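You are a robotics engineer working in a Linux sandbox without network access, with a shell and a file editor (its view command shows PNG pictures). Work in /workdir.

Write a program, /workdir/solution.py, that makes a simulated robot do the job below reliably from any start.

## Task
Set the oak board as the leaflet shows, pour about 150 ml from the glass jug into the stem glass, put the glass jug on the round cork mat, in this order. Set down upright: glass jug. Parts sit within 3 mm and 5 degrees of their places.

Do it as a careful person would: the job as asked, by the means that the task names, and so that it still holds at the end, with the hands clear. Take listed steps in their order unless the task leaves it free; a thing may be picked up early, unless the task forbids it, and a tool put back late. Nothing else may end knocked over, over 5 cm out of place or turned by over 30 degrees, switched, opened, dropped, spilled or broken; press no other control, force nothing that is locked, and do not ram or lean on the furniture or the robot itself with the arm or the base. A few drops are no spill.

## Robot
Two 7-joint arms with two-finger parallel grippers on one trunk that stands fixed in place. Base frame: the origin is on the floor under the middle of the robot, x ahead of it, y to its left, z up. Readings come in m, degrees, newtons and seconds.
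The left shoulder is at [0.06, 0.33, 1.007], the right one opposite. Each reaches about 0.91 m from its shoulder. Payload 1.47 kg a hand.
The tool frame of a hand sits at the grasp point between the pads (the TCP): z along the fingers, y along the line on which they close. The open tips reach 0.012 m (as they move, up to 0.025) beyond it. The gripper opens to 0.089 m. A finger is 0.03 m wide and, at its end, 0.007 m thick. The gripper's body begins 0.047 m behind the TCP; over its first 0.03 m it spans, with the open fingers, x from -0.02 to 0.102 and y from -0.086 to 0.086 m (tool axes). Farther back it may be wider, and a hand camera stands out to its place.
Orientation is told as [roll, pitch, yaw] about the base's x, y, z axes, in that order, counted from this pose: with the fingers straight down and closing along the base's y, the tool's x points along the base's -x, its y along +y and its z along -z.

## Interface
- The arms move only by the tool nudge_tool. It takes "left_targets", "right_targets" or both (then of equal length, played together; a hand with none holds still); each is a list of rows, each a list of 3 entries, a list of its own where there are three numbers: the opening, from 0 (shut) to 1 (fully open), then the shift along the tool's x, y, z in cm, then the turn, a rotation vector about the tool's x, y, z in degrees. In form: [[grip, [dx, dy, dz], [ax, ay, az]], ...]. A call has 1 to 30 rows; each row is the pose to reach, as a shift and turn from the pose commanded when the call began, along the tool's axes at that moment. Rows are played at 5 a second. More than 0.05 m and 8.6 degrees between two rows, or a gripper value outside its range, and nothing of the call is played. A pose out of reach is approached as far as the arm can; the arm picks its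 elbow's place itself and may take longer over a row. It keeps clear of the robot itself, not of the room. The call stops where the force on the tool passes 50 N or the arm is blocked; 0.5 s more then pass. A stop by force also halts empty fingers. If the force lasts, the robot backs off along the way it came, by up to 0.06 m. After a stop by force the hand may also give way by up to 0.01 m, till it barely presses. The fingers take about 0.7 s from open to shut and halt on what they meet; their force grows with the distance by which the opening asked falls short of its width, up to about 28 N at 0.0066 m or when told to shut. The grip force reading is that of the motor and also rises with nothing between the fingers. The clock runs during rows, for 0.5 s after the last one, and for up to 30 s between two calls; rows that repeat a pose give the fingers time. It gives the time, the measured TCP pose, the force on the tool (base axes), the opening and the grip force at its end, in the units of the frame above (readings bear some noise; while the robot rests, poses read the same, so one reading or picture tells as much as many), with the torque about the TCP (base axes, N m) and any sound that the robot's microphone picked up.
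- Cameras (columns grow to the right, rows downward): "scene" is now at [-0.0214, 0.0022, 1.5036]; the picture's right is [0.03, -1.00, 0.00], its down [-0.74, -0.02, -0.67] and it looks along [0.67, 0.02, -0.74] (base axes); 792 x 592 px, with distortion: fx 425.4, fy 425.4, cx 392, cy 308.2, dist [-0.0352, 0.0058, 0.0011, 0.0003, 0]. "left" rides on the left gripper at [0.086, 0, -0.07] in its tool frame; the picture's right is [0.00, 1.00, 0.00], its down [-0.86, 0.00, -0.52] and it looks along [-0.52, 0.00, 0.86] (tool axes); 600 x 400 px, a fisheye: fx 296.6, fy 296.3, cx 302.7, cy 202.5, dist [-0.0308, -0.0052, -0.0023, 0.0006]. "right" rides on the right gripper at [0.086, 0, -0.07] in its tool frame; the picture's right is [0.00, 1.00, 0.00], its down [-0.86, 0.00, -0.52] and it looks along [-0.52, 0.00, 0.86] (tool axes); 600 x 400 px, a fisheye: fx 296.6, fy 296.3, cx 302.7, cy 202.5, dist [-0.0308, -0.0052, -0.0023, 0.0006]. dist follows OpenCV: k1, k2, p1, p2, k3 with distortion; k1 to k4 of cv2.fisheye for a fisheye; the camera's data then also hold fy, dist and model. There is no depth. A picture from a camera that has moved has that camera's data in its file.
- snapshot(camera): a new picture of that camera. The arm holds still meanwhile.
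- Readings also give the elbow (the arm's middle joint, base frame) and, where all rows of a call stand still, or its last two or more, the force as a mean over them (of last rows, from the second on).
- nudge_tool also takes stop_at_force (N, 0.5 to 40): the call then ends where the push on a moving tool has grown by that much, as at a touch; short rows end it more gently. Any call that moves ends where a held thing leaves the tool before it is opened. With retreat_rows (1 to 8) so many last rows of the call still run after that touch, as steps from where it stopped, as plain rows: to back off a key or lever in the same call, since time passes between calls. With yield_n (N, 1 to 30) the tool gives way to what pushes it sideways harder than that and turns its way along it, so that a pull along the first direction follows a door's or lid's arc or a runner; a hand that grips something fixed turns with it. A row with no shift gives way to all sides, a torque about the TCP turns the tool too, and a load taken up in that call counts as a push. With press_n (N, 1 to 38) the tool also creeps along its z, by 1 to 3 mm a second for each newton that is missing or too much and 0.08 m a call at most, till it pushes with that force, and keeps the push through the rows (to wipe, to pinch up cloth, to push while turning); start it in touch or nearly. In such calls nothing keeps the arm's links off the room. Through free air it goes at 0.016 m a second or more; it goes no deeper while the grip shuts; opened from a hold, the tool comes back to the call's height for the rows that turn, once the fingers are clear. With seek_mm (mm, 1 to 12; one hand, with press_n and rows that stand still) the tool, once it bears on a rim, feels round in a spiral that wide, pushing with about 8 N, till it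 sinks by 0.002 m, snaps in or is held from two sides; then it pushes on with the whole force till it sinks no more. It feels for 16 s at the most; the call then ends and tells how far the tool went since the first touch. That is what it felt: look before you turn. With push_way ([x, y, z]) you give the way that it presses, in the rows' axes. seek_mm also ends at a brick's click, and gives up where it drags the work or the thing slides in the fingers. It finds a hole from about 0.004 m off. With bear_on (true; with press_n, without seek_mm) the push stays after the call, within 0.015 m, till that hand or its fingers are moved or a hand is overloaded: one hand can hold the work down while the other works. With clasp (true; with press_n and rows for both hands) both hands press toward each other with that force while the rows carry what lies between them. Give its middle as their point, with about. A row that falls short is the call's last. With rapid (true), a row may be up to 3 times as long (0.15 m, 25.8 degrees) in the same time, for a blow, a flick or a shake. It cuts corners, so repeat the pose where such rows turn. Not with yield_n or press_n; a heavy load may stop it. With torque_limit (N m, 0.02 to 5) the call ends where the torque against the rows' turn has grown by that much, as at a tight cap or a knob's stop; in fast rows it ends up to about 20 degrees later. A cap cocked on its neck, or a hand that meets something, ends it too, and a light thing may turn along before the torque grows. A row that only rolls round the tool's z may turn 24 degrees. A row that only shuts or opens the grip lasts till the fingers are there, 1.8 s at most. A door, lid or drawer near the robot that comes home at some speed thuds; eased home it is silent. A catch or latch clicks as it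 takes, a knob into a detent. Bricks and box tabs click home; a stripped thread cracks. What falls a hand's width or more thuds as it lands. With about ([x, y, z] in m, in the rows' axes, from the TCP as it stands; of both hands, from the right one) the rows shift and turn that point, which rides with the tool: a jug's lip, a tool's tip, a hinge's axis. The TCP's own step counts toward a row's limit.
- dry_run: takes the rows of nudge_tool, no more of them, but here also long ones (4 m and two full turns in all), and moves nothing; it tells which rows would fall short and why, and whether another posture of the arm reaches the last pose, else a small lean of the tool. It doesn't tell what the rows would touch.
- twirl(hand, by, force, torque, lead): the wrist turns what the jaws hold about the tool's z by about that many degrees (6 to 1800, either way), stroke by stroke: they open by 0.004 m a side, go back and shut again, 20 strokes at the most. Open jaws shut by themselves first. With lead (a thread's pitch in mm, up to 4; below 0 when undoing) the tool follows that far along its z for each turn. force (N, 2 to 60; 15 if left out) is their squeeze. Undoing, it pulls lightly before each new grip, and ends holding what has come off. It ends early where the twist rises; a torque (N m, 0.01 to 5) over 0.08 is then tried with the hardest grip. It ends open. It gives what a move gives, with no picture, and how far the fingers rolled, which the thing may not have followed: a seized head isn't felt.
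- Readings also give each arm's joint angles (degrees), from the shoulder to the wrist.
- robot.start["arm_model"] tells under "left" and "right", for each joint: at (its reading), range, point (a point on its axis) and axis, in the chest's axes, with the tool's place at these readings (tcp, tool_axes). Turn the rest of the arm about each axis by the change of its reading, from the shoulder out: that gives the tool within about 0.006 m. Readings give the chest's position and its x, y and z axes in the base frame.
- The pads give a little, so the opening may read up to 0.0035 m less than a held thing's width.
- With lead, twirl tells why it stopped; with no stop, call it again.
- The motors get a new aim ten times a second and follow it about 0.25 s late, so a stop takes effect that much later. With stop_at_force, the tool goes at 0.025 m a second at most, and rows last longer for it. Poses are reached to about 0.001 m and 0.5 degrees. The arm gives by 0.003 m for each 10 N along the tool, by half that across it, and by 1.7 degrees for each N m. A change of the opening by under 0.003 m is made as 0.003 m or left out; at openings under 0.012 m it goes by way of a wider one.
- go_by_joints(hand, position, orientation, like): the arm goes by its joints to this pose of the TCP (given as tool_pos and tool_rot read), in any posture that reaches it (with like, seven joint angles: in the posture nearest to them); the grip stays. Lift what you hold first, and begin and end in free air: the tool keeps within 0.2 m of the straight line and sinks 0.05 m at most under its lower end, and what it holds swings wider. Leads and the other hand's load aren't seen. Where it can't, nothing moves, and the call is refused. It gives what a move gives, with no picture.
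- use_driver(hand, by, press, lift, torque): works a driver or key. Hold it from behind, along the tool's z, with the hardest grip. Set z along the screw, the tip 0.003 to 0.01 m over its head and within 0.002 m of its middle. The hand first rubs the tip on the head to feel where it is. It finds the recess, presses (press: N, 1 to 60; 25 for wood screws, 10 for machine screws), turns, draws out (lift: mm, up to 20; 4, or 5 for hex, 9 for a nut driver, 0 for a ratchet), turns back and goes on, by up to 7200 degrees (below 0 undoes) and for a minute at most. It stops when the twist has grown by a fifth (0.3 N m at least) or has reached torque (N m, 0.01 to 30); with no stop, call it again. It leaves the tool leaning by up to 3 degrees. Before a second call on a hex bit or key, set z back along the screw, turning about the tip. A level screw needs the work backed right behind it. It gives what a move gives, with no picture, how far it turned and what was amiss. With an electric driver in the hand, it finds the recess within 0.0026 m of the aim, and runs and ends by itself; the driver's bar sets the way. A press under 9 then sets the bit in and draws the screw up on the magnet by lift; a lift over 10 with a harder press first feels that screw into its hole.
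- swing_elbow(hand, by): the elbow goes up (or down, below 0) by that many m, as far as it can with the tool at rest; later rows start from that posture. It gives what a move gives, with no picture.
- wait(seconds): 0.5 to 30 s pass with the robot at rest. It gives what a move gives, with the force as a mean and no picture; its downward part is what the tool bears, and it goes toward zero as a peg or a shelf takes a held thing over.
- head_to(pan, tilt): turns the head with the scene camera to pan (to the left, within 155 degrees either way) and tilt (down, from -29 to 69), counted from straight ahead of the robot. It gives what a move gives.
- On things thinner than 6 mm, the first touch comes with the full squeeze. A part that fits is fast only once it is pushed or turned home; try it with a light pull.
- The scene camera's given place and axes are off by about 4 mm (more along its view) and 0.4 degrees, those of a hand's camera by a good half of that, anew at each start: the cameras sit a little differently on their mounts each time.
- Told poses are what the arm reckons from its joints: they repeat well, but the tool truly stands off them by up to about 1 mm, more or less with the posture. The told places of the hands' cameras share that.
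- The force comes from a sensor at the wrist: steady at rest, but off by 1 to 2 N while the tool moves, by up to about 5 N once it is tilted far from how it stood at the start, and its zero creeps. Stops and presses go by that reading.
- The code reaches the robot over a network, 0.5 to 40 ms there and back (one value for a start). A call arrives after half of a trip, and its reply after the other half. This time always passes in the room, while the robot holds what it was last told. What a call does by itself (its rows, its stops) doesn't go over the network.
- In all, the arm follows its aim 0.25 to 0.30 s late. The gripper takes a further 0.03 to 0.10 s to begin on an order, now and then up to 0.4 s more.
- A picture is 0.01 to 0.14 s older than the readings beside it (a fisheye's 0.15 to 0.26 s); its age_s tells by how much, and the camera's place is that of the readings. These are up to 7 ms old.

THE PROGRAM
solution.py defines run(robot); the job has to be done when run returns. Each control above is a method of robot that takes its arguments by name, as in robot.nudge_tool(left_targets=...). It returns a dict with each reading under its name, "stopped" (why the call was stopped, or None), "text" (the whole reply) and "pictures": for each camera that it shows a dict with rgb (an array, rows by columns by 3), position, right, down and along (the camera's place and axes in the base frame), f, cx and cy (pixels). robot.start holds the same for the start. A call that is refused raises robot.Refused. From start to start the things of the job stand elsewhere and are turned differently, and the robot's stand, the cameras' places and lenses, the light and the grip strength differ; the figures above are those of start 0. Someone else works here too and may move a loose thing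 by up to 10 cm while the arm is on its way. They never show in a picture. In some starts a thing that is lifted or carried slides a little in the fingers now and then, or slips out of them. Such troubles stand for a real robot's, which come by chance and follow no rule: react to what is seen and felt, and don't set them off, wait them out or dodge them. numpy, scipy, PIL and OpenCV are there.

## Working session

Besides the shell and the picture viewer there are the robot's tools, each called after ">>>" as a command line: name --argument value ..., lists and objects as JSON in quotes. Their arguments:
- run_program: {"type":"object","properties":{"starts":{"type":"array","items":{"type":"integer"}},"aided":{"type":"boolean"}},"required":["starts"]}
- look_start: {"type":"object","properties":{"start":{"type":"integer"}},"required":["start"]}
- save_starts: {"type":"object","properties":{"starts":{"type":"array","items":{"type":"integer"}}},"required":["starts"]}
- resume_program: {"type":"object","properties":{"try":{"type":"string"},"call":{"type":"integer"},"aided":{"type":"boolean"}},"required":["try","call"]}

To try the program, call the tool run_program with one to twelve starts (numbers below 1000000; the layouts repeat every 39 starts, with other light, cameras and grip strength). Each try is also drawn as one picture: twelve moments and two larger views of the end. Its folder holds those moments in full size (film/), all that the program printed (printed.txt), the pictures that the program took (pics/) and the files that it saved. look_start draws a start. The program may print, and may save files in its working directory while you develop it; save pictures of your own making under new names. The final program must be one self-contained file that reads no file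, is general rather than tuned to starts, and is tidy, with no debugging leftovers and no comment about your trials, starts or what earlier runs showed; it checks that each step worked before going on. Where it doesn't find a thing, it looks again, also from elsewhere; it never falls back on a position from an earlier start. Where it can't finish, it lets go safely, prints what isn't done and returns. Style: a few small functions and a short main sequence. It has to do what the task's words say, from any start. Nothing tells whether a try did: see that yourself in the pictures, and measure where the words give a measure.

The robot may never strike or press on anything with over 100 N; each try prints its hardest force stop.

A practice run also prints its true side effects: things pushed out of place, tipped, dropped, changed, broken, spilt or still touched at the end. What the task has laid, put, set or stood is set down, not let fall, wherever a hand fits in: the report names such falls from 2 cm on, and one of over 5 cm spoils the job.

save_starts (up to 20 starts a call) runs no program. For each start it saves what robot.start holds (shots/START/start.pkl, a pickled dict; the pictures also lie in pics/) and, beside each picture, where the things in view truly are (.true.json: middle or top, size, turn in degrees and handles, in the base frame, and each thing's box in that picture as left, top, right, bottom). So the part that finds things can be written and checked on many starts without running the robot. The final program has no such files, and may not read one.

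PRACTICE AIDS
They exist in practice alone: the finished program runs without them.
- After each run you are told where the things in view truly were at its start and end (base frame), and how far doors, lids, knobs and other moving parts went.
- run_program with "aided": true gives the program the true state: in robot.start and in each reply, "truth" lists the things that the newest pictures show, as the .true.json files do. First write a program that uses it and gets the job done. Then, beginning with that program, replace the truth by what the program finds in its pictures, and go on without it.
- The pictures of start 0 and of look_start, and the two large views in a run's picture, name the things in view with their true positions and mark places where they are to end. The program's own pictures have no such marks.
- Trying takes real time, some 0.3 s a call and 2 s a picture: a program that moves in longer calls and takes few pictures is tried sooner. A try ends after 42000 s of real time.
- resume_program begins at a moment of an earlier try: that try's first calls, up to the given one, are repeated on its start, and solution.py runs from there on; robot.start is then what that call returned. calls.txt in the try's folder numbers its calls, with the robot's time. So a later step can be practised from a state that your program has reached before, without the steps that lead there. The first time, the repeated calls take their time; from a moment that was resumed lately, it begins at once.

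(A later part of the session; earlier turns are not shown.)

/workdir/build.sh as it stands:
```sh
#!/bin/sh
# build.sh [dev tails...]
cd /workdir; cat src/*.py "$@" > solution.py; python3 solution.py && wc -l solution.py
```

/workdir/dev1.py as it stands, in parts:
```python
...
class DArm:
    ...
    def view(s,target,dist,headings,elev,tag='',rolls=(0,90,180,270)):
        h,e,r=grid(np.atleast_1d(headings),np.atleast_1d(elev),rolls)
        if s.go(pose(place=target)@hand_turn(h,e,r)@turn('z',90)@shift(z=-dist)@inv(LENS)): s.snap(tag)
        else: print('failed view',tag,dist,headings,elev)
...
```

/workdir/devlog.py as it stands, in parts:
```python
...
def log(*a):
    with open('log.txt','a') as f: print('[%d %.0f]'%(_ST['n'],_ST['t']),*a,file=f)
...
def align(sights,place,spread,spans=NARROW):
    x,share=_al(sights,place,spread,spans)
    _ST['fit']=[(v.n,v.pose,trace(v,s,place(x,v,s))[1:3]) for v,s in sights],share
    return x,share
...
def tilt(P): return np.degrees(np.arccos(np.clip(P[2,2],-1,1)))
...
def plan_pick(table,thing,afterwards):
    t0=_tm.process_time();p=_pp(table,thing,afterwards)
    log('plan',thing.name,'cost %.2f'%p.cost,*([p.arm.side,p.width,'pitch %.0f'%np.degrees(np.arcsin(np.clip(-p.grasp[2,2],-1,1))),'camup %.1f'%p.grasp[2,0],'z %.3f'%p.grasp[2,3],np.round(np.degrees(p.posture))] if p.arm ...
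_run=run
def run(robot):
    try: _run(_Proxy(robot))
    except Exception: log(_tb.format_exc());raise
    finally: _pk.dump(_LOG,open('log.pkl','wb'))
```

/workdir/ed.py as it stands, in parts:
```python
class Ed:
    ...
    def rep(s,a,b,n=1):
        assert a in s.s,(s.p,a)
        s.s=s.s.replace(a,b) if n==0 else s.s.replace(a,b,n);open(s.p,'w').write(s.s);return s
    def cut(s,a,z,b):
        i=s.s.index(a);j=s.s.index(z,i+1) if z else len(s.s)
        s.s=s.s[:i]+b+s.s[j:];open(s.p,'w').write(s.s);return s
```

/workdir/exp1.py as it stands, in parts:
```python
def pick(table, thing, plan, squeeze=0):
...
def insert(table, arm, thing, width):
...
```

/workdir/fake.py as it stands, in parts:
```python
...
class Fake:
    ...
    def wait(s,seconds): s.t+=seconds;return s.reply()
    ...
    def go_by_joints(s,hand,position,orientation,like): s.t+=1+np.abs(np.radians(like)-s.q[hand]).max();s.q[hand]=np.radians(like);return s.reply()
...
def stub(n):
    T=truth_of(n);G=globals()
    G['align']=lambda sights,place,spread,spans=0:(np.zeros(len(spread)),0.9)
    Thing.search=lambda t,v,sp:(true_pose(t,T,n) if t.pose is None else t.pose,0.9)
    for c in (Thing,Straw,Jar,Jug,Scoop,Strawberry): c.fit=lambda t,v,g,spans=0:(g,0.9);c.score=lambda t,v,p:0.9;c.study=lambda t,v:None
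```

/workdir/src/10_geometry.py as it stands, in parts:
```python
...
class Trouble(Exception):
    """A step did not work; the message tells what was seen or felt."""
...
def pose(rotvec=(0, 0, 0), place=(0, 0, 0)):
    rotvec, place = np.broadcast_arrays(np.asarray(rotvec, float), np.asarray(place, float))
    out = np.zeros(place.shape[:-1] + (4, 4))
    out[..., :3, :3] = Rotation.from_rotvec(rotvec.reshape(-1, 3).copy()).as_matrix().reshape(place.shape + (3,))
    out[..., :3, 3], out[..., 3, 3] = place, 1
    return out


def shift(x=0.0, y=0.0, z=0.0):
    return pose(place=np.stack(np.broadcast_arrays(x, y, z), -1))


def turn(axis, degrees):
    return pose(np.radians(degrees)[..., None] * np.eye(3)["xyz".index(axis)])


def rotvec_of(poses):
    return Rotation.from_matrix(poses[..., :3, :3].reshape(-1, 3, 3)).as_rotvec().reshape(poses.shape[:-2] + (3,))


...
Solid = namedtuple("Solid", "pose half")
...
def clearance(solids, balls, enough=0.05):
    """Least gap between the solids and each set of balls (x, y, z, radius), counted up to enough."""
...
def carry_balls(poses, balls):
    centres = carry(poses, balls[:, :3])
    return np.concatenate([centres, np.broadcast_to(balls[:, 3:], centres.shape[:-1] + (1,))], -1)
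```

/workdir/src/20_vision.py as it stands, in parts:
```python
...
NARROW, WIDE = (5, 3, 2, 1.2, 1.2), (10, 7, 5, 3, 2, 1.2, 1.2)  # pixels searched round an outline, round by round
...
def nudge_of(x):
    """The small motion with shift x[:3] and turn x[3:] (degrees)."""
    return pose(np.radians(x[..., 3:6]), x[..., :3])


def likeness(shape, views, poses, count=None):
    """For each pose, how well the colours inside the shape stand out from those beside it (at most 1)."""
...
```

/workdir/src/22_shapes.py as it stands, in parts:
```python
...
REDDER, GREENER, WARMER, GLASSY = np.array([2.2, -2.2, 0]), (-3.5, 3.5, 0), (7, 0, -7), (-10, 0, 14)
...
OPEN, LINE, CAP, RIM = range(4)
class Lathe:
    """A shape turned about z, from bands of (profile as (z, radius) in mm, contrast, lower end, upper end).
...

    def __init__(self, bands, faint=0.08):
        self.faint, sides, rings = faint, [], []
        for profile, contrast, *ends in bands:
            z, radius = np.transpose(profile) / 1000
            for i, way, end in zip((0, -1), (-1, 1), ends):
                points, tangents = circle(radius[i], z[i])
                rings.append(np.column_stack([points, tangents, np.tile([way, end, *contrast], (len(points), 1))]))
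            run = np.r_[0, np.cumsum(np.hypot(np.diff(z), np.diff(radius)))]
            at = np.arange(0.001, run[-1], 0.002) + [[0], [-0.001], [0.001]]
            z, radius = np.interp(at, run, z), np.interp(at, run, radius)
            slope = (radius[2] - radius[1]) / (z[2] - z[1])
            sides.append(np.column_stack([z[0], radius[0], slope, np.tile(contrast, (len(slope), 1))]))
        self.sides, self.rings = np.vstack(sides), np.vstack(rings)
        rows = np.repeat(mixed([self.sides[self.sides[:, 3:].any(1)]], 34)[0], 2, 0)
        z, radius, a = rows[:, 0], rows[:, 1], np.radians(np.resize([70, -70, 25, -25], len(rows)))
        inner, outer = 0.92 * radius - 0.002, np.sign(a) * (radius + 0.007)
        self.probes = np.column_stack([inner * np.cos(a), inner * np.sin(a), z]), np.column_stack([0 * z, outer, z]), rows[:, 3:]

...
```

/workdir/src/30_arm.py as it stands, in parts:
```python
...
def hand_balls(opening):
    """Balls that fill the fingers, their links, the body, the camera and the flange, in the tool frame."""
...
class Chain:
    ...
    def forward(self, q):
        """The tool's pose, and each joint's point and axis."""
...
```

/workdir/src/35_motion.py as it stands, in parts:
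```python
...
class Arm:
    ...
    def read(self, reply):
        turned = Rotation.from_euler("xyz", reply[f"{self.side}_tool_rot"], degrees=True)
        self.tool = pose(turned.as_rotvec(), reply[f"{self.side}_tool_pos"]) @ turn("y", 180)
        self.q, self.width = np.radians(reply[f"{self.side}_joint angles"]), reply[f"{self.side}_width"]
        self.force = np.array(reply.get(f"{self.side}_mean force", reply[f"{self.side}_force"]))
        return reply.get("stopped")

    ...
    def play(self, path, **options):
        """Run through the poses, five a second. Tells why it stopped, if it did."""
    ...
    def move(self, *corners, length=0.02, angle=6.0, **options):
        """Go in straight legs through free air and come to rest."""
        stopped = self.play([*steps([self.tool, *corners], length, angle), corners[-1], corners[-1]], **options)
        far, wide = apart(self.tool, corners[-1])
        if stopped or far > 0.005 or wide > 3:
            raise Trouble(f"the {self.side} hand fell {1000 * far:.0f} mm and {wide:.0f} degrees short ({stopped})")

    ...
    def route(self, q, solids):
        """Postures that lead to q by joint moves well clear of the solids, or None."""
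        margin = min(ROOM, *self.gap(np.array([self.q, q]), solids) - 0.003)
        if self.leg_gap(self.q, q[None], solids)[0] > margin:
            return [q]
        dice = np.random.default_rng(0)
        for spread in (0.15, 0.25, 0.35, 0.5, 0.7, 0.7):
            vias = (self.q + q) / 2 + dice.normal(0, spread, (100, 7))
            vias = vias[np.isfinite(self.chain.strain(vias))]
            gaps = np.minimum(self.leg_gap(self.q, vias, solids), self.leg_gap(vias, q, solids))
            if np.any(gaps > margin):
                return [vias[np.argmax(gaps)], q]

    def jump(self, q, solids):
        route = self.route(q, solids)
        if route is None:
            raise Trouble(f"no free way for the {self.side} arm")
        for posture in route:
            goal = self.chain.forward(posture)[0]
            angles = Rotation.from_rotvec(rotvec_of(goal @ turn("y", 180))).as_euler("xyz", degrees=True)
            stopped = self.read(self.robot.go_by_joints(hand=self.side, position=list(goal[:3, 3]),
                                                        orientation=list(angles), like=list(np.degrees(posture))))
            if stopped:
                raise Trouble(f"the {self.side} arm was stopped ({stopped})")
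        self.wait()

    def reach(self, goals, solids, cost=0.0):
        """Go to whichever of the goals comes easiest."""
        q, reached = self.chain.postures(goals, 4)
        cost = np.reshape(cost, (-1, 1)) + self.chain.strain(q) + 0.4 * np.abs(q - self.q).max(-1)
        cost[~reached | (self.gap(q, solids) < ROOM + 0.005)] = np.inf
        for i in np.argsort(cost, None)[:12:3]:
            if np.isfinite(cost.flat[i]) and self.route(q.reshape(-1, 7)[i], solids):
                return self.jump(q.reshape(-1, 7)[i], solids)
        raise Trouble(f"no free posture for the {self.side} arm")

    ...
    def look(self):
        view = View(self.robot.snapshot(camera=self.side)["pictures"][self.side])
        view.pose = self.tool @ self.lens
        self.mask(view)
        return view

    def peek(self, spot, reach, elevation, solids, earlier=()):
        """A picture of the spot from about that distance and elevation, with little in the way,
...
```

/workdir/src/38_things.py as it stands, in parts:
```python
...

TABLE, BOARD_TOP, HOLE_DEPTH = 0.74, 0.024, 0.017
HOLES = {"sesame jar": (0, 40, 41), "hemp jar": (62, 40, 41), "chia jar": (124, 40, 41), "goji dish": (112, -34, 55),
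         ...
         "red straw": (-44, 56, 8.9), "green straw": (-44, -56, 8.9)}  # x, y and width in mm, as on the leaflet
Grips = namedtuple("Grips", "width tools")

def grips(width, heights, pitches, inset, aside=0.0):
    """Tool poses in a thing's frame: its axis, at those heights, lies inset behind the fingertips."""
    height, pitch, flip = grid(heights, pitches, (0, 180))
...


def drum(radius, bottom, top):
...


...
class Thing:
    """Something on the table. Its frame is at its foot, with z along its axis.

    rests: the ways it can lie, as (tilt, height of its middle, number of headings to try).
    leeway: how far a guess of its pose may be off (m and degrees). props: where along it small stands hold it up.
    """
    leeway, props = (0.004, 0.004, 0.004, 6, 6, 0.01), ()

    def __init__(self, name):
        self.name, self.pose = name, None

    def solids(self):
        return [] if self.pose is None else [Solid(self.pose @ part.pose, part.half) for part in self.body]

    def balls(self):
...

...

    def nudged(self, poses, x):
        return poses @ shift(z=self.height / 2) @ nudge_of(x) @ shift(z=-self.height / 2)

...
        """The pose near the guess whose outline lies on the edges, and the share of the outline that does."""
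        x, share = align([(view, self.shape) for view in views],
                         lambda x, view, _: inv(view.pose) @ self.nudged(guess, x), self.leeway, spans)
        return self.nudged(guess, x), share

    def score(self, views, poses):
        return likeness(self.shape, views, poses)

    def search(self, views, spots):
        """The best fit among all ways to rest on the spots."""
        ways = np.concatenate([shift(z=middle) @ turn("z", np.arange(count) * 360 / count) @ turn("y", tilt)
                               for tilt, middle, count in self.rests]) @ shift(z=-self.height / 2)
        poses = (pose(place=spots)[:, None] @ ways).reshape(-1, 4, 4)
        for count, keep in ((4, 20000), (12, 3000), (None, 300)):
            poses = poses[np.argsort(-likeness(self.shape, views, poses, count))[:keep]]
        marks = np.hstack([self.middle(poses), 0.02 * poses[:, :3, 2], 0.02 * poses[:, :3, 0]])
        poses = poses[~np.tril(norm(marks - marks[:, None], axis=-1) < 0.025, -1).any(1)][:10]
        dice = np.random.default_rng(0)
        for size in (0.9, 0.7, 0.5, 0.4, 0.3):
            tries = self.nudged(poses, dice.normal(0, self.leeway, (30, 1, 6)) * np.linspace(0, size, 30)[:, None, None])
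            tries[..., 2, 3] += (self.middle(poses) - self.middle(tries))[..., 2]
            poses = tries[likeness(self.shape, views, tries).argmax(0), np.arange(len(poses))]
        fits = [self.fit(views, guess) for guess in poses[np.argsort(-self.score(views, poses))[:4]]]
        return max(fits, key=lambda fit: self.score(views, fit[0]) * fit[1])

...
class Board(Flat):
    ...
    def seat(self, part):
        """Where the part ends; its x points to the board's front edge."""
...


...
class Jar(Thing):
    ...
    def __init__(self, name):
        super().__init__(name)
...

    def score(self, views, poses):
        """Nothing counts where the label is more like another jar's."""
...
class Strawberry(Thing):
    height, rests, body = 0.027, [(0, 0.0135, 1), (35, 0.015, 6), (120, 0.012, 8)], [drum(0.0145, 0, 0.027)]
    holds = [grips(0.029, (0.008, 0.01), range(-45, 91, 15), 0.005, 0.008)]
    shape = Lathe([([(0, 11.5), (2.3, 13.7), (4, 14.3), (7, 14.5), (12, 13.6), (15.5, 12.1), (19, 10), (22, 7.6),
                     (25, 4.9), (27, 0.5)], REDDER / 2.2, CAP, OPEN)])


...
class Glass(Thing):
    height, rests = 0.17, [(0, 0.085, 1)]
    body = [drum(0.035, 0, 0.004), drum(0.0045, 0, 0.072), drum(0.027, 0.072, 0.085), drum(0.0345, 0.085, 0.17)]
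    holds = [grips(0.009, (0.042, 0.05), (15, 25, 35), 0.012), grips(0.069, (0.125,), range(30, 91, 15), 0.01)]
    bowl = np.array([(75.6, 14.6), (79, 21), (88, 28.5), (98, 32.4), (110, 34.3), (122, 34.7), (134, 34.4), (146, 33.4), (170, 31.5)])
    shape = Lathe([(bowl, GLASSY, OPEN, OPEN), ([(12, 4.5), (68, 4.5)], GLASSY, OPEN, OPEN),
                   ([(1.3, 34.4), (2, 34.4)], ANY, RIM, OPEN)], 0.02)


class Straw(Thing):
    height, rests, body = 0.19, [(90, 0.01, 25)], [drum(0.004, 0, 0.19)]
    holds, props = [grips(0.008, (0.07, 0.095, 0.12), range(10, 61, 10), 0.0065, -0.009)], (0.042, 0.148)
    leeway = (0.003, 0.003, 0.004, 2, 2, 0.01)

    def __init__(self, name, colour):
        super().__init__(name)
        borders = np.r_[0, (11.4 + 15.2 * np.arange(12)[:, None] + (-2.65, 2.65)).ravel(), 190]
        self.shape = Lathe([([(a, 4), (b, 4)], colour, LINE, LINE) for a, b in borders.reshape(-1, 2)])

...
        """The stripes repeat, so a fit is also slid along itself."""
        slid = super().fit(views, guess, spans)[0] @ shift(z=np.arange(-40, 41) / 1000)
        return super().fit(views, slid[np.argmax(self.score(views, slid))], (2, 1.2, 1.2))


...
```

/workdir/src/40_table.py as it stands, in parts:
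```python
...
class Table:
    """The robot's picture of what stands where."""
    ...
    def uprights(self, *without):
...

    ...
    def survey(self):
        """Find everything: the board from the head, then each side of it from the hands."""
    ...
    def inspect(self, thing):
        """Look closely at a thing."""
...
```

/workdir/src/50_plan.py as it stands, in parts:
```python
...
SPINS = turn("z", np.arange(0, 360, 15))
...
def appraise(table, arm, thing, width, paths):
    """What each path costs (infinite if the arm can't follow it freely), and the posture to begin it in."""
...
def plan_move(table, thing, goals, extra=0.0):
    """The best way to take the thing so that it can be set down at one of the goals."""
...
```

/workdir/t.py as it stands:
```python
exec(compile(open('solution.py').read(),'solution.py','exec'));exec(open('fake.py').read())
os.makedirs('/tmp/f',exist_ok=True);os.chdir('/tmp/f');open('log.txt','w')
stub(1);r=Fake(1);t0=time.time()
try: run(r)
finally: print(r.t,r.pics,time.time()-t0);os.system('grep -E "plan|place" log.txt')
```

View /workdir/v/a.png

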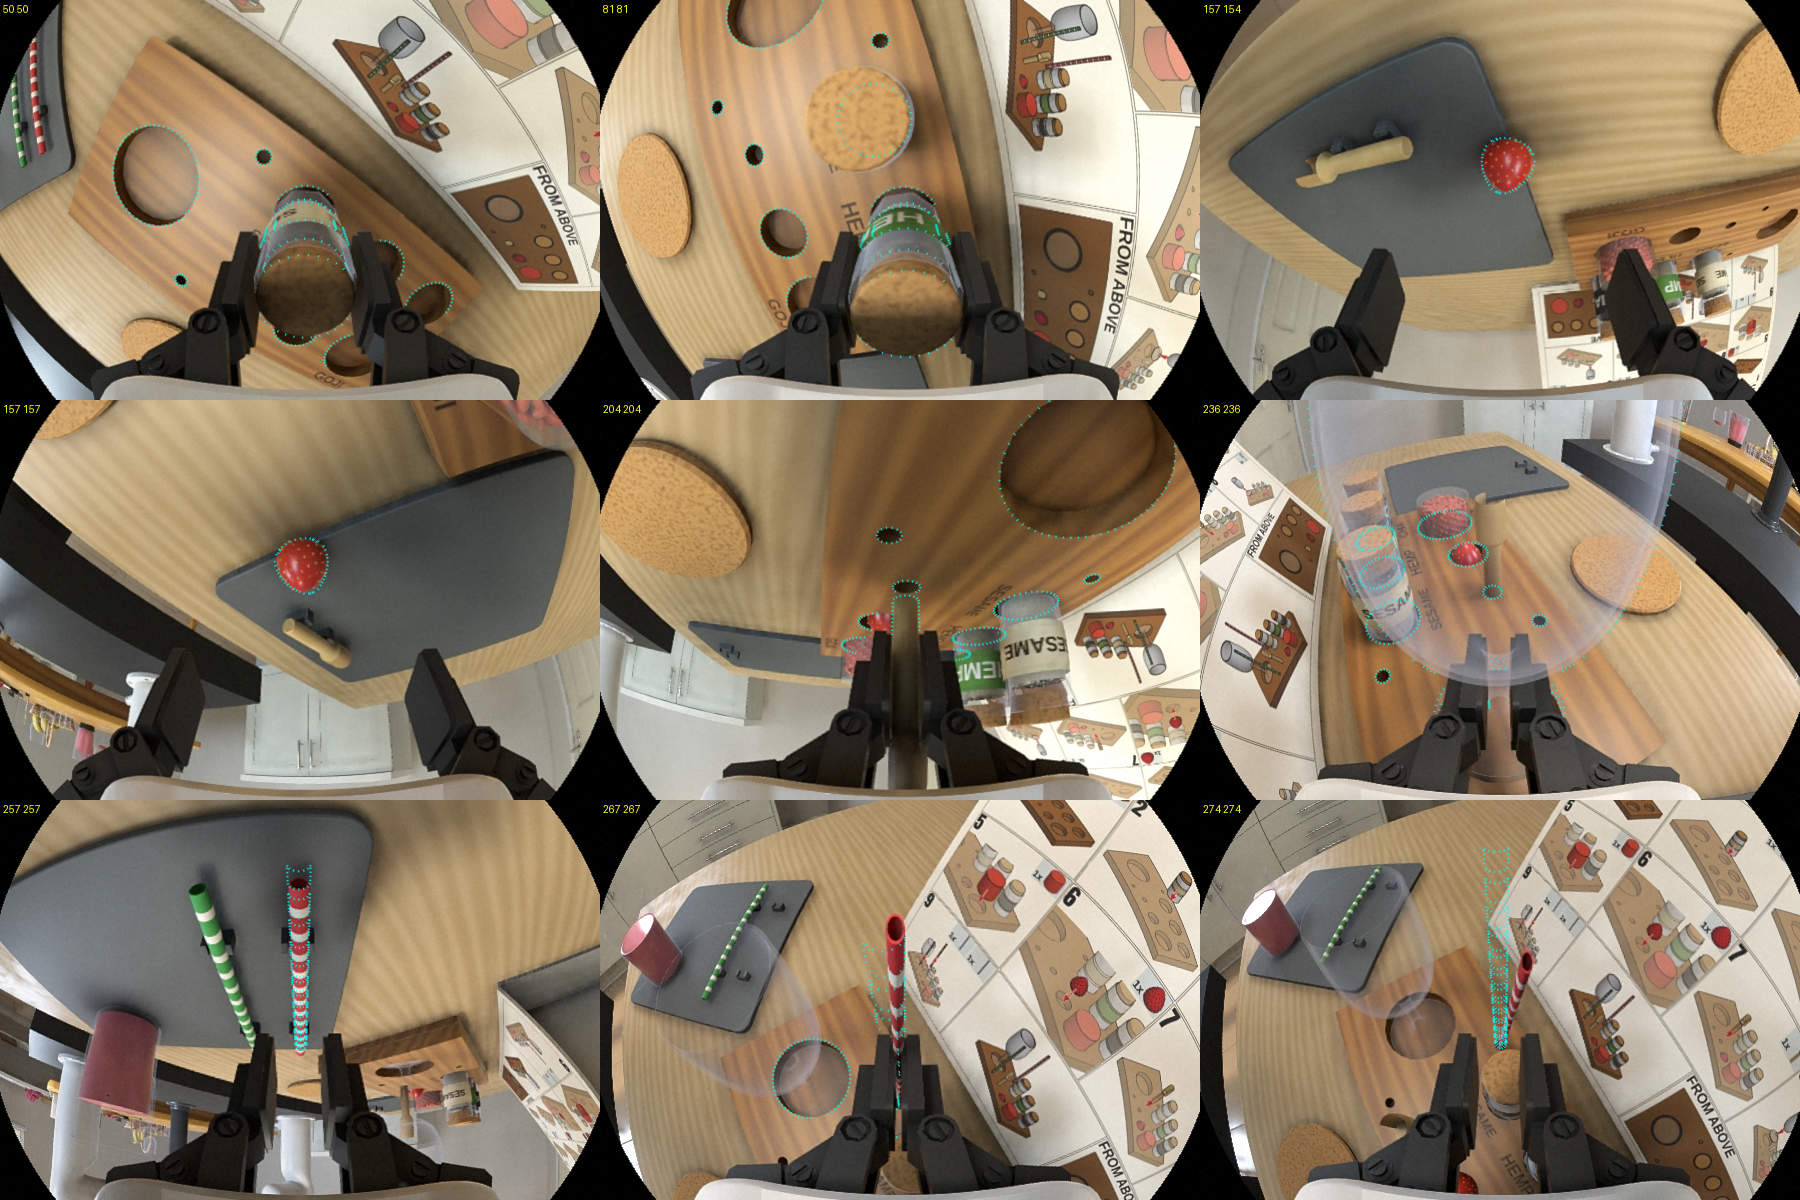

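```bash
cd /workdir && python3 - <<'E'
from ed import Ed
e=Ed('src/38_things.py')
e.cut('    def nudged(','    def score(','''    def nudged(self, poses, x):
        middle = self.middle(poses)
        return pose(place=middle) @ nudge_of(x) @ pose(place=-middle) @ poses

    def fit(self, views, guess, spans=NARROW, loose=1.0):
        """The pose near the guess whose outline lies on the edges, and the share of the outline that does."""
        x, share = align([(view, self.shape) for view in views],
                         lambda x, view, _: inv(view.pose) @ self.nudged(guess, x), np.multiply(self.leeway, loose), spans)
        return self.nudged(guess, x), share

''')
e.rep("leeway, props = (0.004, 0.004, 0.004, 6, 6, 0.01), ()","leeway, props = (0.004, 0.004, 0.004, 6, 6, 6), ()")
e.rep("leeway = (0.003, 0.003, 0.004, 2, 2, 0.01)","leeway = (0.003, 0.003, 0.004, 2, 2, 2)")
e.rep('''            tries = self.nudged(poses, dice.normal(0, self.leeway, (30, 1, 6)) * np.linspace(0, size, 30)[:, None, None])
            tries[..., 2, 3] += (self.middle(poses) - self.middle(tries))[..., 2]
''','''            tries = self.nudged(poses, dice.normal(0, self.leeway, (30, 1, 6)) * LEVEL * np.linspace(0, size, 30)[:, None, None])
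''')
e.rep("Grips = namedtuple","LEVEL = np.array([1, 1, 0.02, 0.02, 0.02, 1])  # share of the leeway that a thing has as it slides on the table\nGrips = namedtuple")
e.rep("0.74, 0.024, 0.017","0.74, 0.024, 0.014").rep("grips(0.009,","grips(0.01,").rep("drum(0.0045,","drum(0.005,").rep("(12, 4.5), (68, 4.5)","(12, 4.8), (68, 4.8)")
e.rep('''    def fit(self, views, guess, spans=NARROW):
        """The stripes repeat, so a fit is also slid along itself."""
        slid = super().fit(views, guess, spans)[0] @ shift(z=np.arange(-40, 41) / 1000)
        return super().fit(views, slid[np.argmax(self.score(views, slid))], (2, 1.2, 1.2))''','''    def fit(self, views, guess, spans=NARROW, loose=1.0):
        """The stripes repeat, so a fit is also slid along itself."""
        slid = super().fit(views, guess, spans, loose)[0] @ shift(z=np.arange(-40, 41) / 1000)
        return super().fit(views, slid[np.argmax(self.score(views, slid))], (2, 1.2, 1.2), loose)''')
e.rep("    holds = [grips(0.029,","    leeway = (0.004, 0.004, 0.004, 25, 25, 25)\n    holds = [grips(0.029,")
e.s+='''    rod = Lathe([([(0, 6), (28, 6)], GLASSY, OPEN, OPEN)], 0.03)
    handle = [shift(-0.069, 0, 0.03), shift(-0.069, 0, 0.065), shift(-0.069, 0, 0.1) @ turn("y", 90),
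              shift(-0.069, 0, 0.025) @ turn("y", 90)]

    def study(self, views):
        spun = self.pose @ turn("z", np.arange(0, 360, 2))
        self.pose = spun[np.argmax(sum(likeness(self.rod, views, spun @ part) for part in self.handle))]
'''
open(e.p,'w').write(e.s)
e=Ed('src/22_shapes.py')
e.rep("at = np.arange(0.001, run[-1], 0.002) + [[0], [-0.001], [0.001]]","at = np.arange(0.001, run[-1], step) + [[0], [-0.001], [0.001]]").rep("def __init__(self, bands, faint=0.08):","def __init__(self, bands, faint=0.08, step=0.002):")
Ed('src/38_things.py').rep("REDDER / 2.2, CAP, OPEN)])","REDDER / 2.2, CAP, OPEN)], step=0.0003)")
e=Ed('src/35_motion.py')
e.rep("return [vias[np.argmax(gaps)], q]","return [vias[np.argmin(np.where(gaps > margin, norm(vias - self.q, axis=1) + norm(vias - q, axis=1), np.inf))], q]")
e.cut("    def jump(","    def reach(",'''    def swing(self, q, splits=3):
        """One joint move; what the robot refuses as a whole is asked for in halves."""
        goal = self.chain.forward(q)[0]
        angles = Rotation.from_rotvec(rotvec_of(goal @ turn("y", 180))).as_euler("xyz", degrees=True)
        try:
            stopped = self.read(self.robot.go_by_joints(hand=self.side, position=list(goal[:3, 3]),
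                                                        orientation=list(angles), like=list(np.degrees(q))))
        except self.robot.Refused as refusal:
            stopped = self.swing((self.q + q) / 2, splits - 1) or self.swing(q, splits - 1) if splits else refusal
        if stopped:
            raise Trouble(f"the {self.side} arm did not get there ({stopped})")

    def jump(self, q, solids):
        route = self.route(q, solids)
        if route is None:
            raise Trouble(f"no free way for the {self.side} arm")
        for posture in route:
            self.swing(posture)
        self.wait()

''')
E
python3 - <<'E'
s=open('/workdir/exp1.py').read()
s=s[:s.index('def run(')]+'''
def pour_poses(glass, directions, tilts):
    tilts=np.asarray(tilts,float)[:,None]
    back, up = np.interp(tilts,(0,30),(0.05,0.012)), np.interp(tilts,(0,30,45,70),(0.045,0.04,0.025,0.015))
    return pose(place=glass.pose[:3,3]) @ turn("z",directions) @ shift(-back,0,glass.height+up) @ turn("y",tilts) @ shift(-0.045,0,-0.12)
D=np.arange(0,360,15)
def pouring(table,arm,width,grasps):
    J=pour_poses(table.glass,D,np.arange(0,85,7));J=np.concatenate([shift(z=0.06)@J[:1],shift(z=0.03)@J[:1],J])
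    gap=clearance(table.uprights(table.jug,table.glass),carry_balls(J,table.jug.balls())).min(0)
    cost,q=appraise(table,arm,table.jug,width,(J[:,None]@grasps[:,None]).reshape(len(J),-1,4,4))
    return cost.reshape(len(grasps),-1)+np.where(gap>0.008,0.012/np.maximum(gap,1e-3),np.inf),q.reshape(len(grasps),-1,7)

def run(robot):
    table = Table(robot)
    table.survey()
    for thing in table.parts[6:]:
        table.inspect(thing)
        goals=table.board.seat(thing) @ SPINS
        plan = plan_move(table, thing, goals)
        if isinstance(thing,Straw) and plan.cost>3:
            thing.pose=thing.pose@shift(z=.19)@turn('x',180);plan = plan_move(table, thing, goals)
        if not plan.arm: continue
        pick(table, thing, plan, {'red straw':(0.0085,0.008,0.0077,0.0074),'green straw':(0.0074,0.0071,0.0068,0.0065)}.get(thing.name))
        insert(table, plan.arm, thing, plan.width)
    jug=table.jug
    table.inspect(jug);log('jug yaw',np.degrees(np.arctan2(jug.pose[1,0],jug.pose[0,0])))
    plan=plan_pick(table,jug,lambda arm,w,g:pouring(table,arm,w,g)[0].min(1));arm=plan.arm
    pick(table,jug,plan)
    cost,q=pouring(table,arm,plan.width,inv(arm.hold)[None]);i=np.argmin(cost[0]);log('dir',D[i])
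    T=arm.chain.forward(q[0,i])[0]
    arm.move(T,length=0.015,angle=4)
    at=lambda t: pour_poses(table.glass,D[i:i+1],t)[:,0]@inv(arm.hold)
    other=table.other(arm)
    sweep=[Solid(pose(place=b[:3]),b[3:]) for b in carry_balls(at([0,30,60,85]),hand_balls(.07)[-7:]).reshape(-1,4)]
    other.peek(table.glass.pose[:3,3]+(0,0,0.135),0.19,8,table.solids(other)+sweep)
    arm.move(at([0])[0]);S=[]
    def note(t):
        arm.wait(1);log('tilt',t,'%.1f'%tilt(arm.tool@arm.hold),arm.force,_ST['last'][arm.side+'_ft_torque'],arm.width)
    def pics(t):
        for a in (arm,other):
            v=a.look();S.append((t,v.n,v.pose,arm.tool@arm.hold,table.glass.pose))
        log([x for x in _ST['truth'] if 'glass' in x['name']]);_pk.dump(S,open('pour.pkl','wb'))
    note(0);note(0);arm.wait(10);note(0);pics(0);last=0
    for t in (20,30,35,40,44,48,52,56,60,63):
        arm.play(at(np.arange(last,t+0.1,1.0)));last=t
        if t in (30,44,48,56,63): pics(t)
        note(t);note(t);note(t)
    arm.wait(5);note(t);pics(t)
    arm.play(at(np.linspace(last,0,15)));note(0);note(0);pics(0)
'''
open('/workdir/exp2.py','w').write(s)
E
./build.sh exp2.py devlog.py && sed -i 's/stub(1);r=Fake(1)/_ST["truth"]=[];stub(10);r=Fake(10)/' t.py && sed -i 's/spans=0:(g/spans=0,loose=1:(g/' fake.py && python3 t.py
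```

```text
1111 solution.py
[37 33] plan glass cost 1.21 left 0.069 pitch 75 camup 0.3 z 0.133 [-2. 20. -4. 88.  2. 57. -3.] 0.3s
[46 47] place cost 0.6057404008474786
[67 69] plan red straw cost 1.50 left 0.008 pitch 10 camup 1.0 z 0.114 [ 17.  51. -18.  51.  15.  89.   6.] 0.2s
[78 86] place cost 0.7253609763272933
[102 114] plan green straw cost 1.31 left 0.008 pitch 10 camup 1.0 z 0.114 [ 15.  49. -19.  56.  15.  88.   2.] 0.2s
[113 130] place cost 0.6799338990620694
[137 157] plan jug cost 1.74 left 0.073 pitch 60 camup -0.5 z 0.092 [  -5.   -8.    2.  138.  -19.   22. -149.] 4.8s
186.1154468989659 32 20.25220799446106Traceback (most recent call last):
  File "/workdir/t.py", line 4, in <module>
    try: run(r)
         ~~~^^^
  File "solution.py", line 1109, in run
  File "solution.py", line 1047, in run
  File "solution.py", line 1042, in note
KeyError: 'left_ft_torque'
```

```bash
cd /workdir && ls && wc -l src/*.py && cat exp2.py
```

```text
__pycache__
base0.py
build.sh
cal1.py
cal2.py
cal3.py
cal4.py
cam.py
collect.py
det.py
dev1.py
devlog.py
ed.py
exp1.py
exp2.py
fake.py
kin.py
lib.py
meas.py
meas2.py
mont.py
ortho.py
pics
runs
shots
show.py
solution.py
src
start0
t.py
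v
  101 src/10_geometry.py
  126 src/20_vision.py
   96 src/22_shapes.py
  102 src/30_arm.py
  147 src/35_motion.py
  194 src/38_things.py
  113 src/40_table.py
   74 src/50_plan.py
  953 total


def pick(table, thing, plan, squeeze=0):
    arm = plan.arm
    table.other(arm).rest(table.solids(table.other(arm)))
    arm.grip(plan.width + SLACK)
    arm.jump(plan.posture, table.solids(arm))
    arm.move(thing.pose @ plan.grasp @ BACK)
    view = arm.look()
    P, sh = thing.fit([view], thing.pose); keep(thing.name,[view],thing.shape,P)
    log('pre', sh, 1000*(inv(arm.tool)@P-inv(arm.tool)@thing.pose)[:3,3], terr(thing,P))
    arm.move(thing.pose @ plan.grasp, length=0.005, stop_at_force=5)
    log('at grasp', 1000*(inv(thing.pose@plan.grasp)@arm.tool)[:3,3], arm.force)
    if squeeze:
        for w in squeeze:
            arm.grip(w); log('grip', w, arm.width, _ST['last'][arm.side+'_finger_force'], arm.force)
    else:
        arm.grip(0); log('grip', arm.width, _ST['last'][arm.side+'_finger_force'], arm.force)
    arm.held, arm.hold = thing, inv(arm.tool) @ thing.pose
    arm.move(LIFT @ arm.tool); log('lifted', arm.width, arm.force)

def refit(arm, view):
    thing=arm.held
    x,sh=align([(view,thing.shape)],lambda x,*_: inv(arm.lens)@nudge_of(x)@arm.hold,[0.001,0.001,0.001,0.5,1.5,0.5],WIDE)
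    arm.hold=nudge_of(x)@arm.hold;keep(thing.name,[view],thing.shape,arm.tool@arm.hold)
    log('hold',1000*x[:3],x[3:],'%.2f'%sh,terr(thing,arm.tool@arm.hold))

def insert(table, arm, thing, width):
    board=table.board
    cost, starts = setting_down(table, arm, thing, width, board.seat(thing) @ shift(z=0.016*(thing.name=='strawberry')) @ SPINS @ inv(arm.hold))
    i = np.argmin(cost); log('place cost', cost[i])
    arm.jump(starts[i], table.solids(arm))
    goal=lambda z: shift(z=HOLE_DEPTH+z) @ board.seat(thing) @ SPINS[i] @ inv(arm.hold)
    for z in (0.04,0.008):
        arm.move(goal(z)); view=arm.look(); refit(arm,view)
        view.hide(carry_balls(arm.tool,arm.load()))
        x,sh=align([(view,board.holes)],lambda x,*_: inv(view.pose)@board.pose@nudge_of(x),[0.002,0.002,0.0005,0.05,0.05,0.5])
        board.pose=board.pose@nudge_of(x);keep('board',[view],board.holes,board.pose);log('board',1000*x[:3],x[3:],'%.2f'%sh)
    arm.move(goal(0.003)); f0=arm.force; log('hover off',1000*(arm.tool-goal(0.003))[:3,3],f0)
    depth=lambda: 1000*(goal(0)-arm.tool)[2,3]
    st=arm.play([*steps([arm.tool,goal(-0.003)],0.001),*steps([goal(-0.003),goal(-0.024)],0.002)],stop_at_force=3)
    arm.wait();log('down',depth(),arm.force-f0,arm.width)
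    if depth()<4 and thing.name!='strawberry':
        arm.play([arm.tool]*3,press_n=6,seek_mm=4,push_way=list(-arm.tool[2,:3]))
        arm.wait();log('seek',depth(),1000*(arm.tool-goal(0))[:2,3],arm.force-f0,arm.width)
    refit(arm,arm.look())
    arm.grip(width+0.01);thing.pose=board.seat(thing);arm.held=None
    arm.move(arm.tool@BACK,length=0.008);view=arm.look();P,sh=thing.fit([view],thing.pose);keep(thing.name,[view],thing.shape,P)
    log('after',sh,terr(thing,P),terr(thing,thing.pose))
    arm.move(RISE@arm.tool);arm.grip(FULL_OPENING)


def pour_poses(glass, directions, tilts):
    tilts=np.asarray(tilts,float)[:,None]
    back, up = np.interp(tilts,(0,30),(0.05,0.012)), np.interp(tilts,(0,30,45,70),(0.045,0.04,0.025,0.015))
    return pose(place=glass.pose[:3,3]) @ turn("z",directions) @ shift(-back,0,glass.height+up) @ turn("y",tilts) @ shift(-0.045,0,-0.12)
D=np.arange(0,360,15)
def pouring(table,arm,width,grasps):
    J=pour_poses(table.glass,D,np.arange(0,85,7));J=np.concatenate([shift(z=0.06)@J[:1],shift(z=0.03)@J[:1],J])
    gap=clearance(table.uprights(table.jug,table.glass),carry_balls(J,table.jug.balls())).min(0)
    cost,q=appraise(table,arm,table.jug,width,(J[:,None]@grasps[:,None]).reshape(len(J),-1,4,4))
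    return cost.reshape(len(grasps),-1)+np.where(gap>0.008,0.012/np.maximum(gap,1e-3),np.inf),q.reshape(len(grasps),-1,7)

def run(robot):
    table = Table(robot)
    table.survey()
    for thing in table.parts[6:]:
        table.inspect(thing)
        goals=table.board.seat(thing) @ SPINS
        plan = plan_move(table, thing, goals)
        if isinstance(thing,Straw) and plan.cost>3:
            thing.pose=thing.pose@shift(z=.19)@turn('x',180);plan = plan_move(table, thing, goals)
        if not plan.arm: continue
        pick(table, thing, plan, {'red straw':(0.0085,0.008,0.0077,0.0074),'green straw':(0.0074,0.0071,0.0068,0.0065)}.get(thing.name))
        insert(table, plan.arm, thing, plan.width)
    jug=table.jug
    table.inspect(jug);log('jug yaw',np.degrees(np.arctan2(jug.pose[1,0],jug.pose[0,0])))
    plan=plan_pick(table,jug,lambda arm,w,g:pouring(table,arm,w,g)[0].min(1));arm=plan.arm
    pick(table,jug,plan)
    cost,q=pouring(table,arm,plan.width,inv(arm.hold)[None]);i=np.argmin(cost[0]);log('dir',D[i])
    T=arm.chain.forward(q[0,i])[0]
    arm.move(T,length=0.015,angle=4)
    at=lambda t: pour_poses(table.glass,D[i:i+1],t)[:,0]@inv(arm.hold)
    other=table.other(arm)
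    sweep=[Solid(pose(place=b[:3]),b[3:]) for b in carry_balls(at([0,30,60,85]),hand_balls(.07)[-7:]).reshape(-1,4)]
    other.peek(table.glass.pose[:3,3]+(0,0,0.135),0.19,8,table.solids(other)+sweep)
    arm.move(at([0])[0]);S=[]
    def note(t):
        arm.wait(1);log('tilt',t,'%.1f'%tilt(arm.tool@arm.hold),arm.force,_ST['last'][arm.side+'_ft_torque'],arm.width)
    def pics(t):
        for a in (arm,other):
            v=a.look();S.append((t,v.n,v.pose,arm.tool@arm.hold,table.glass.pose))
        log([x for x in _ST['truth'] if 'glass' in x['name']]);_pk.dump(S,open('pour.pkl','wb'))
    note(0);note(0);arm.wait(10);note(0);pics(0);last=0
    for t in (20,30,35,40,44,48,52,56,60,63):
        arm.play(at(np.arange(last,t+0.1,1.0)));last=t
        if t in (30,44,48,56,63): pics(t)
        note(t);note(t);note(t)
    arm.wait(5);note(t);pics(t)
    arm.play(at(np.linspace(last,0,15)));note(0);note(0);pics(0)
```

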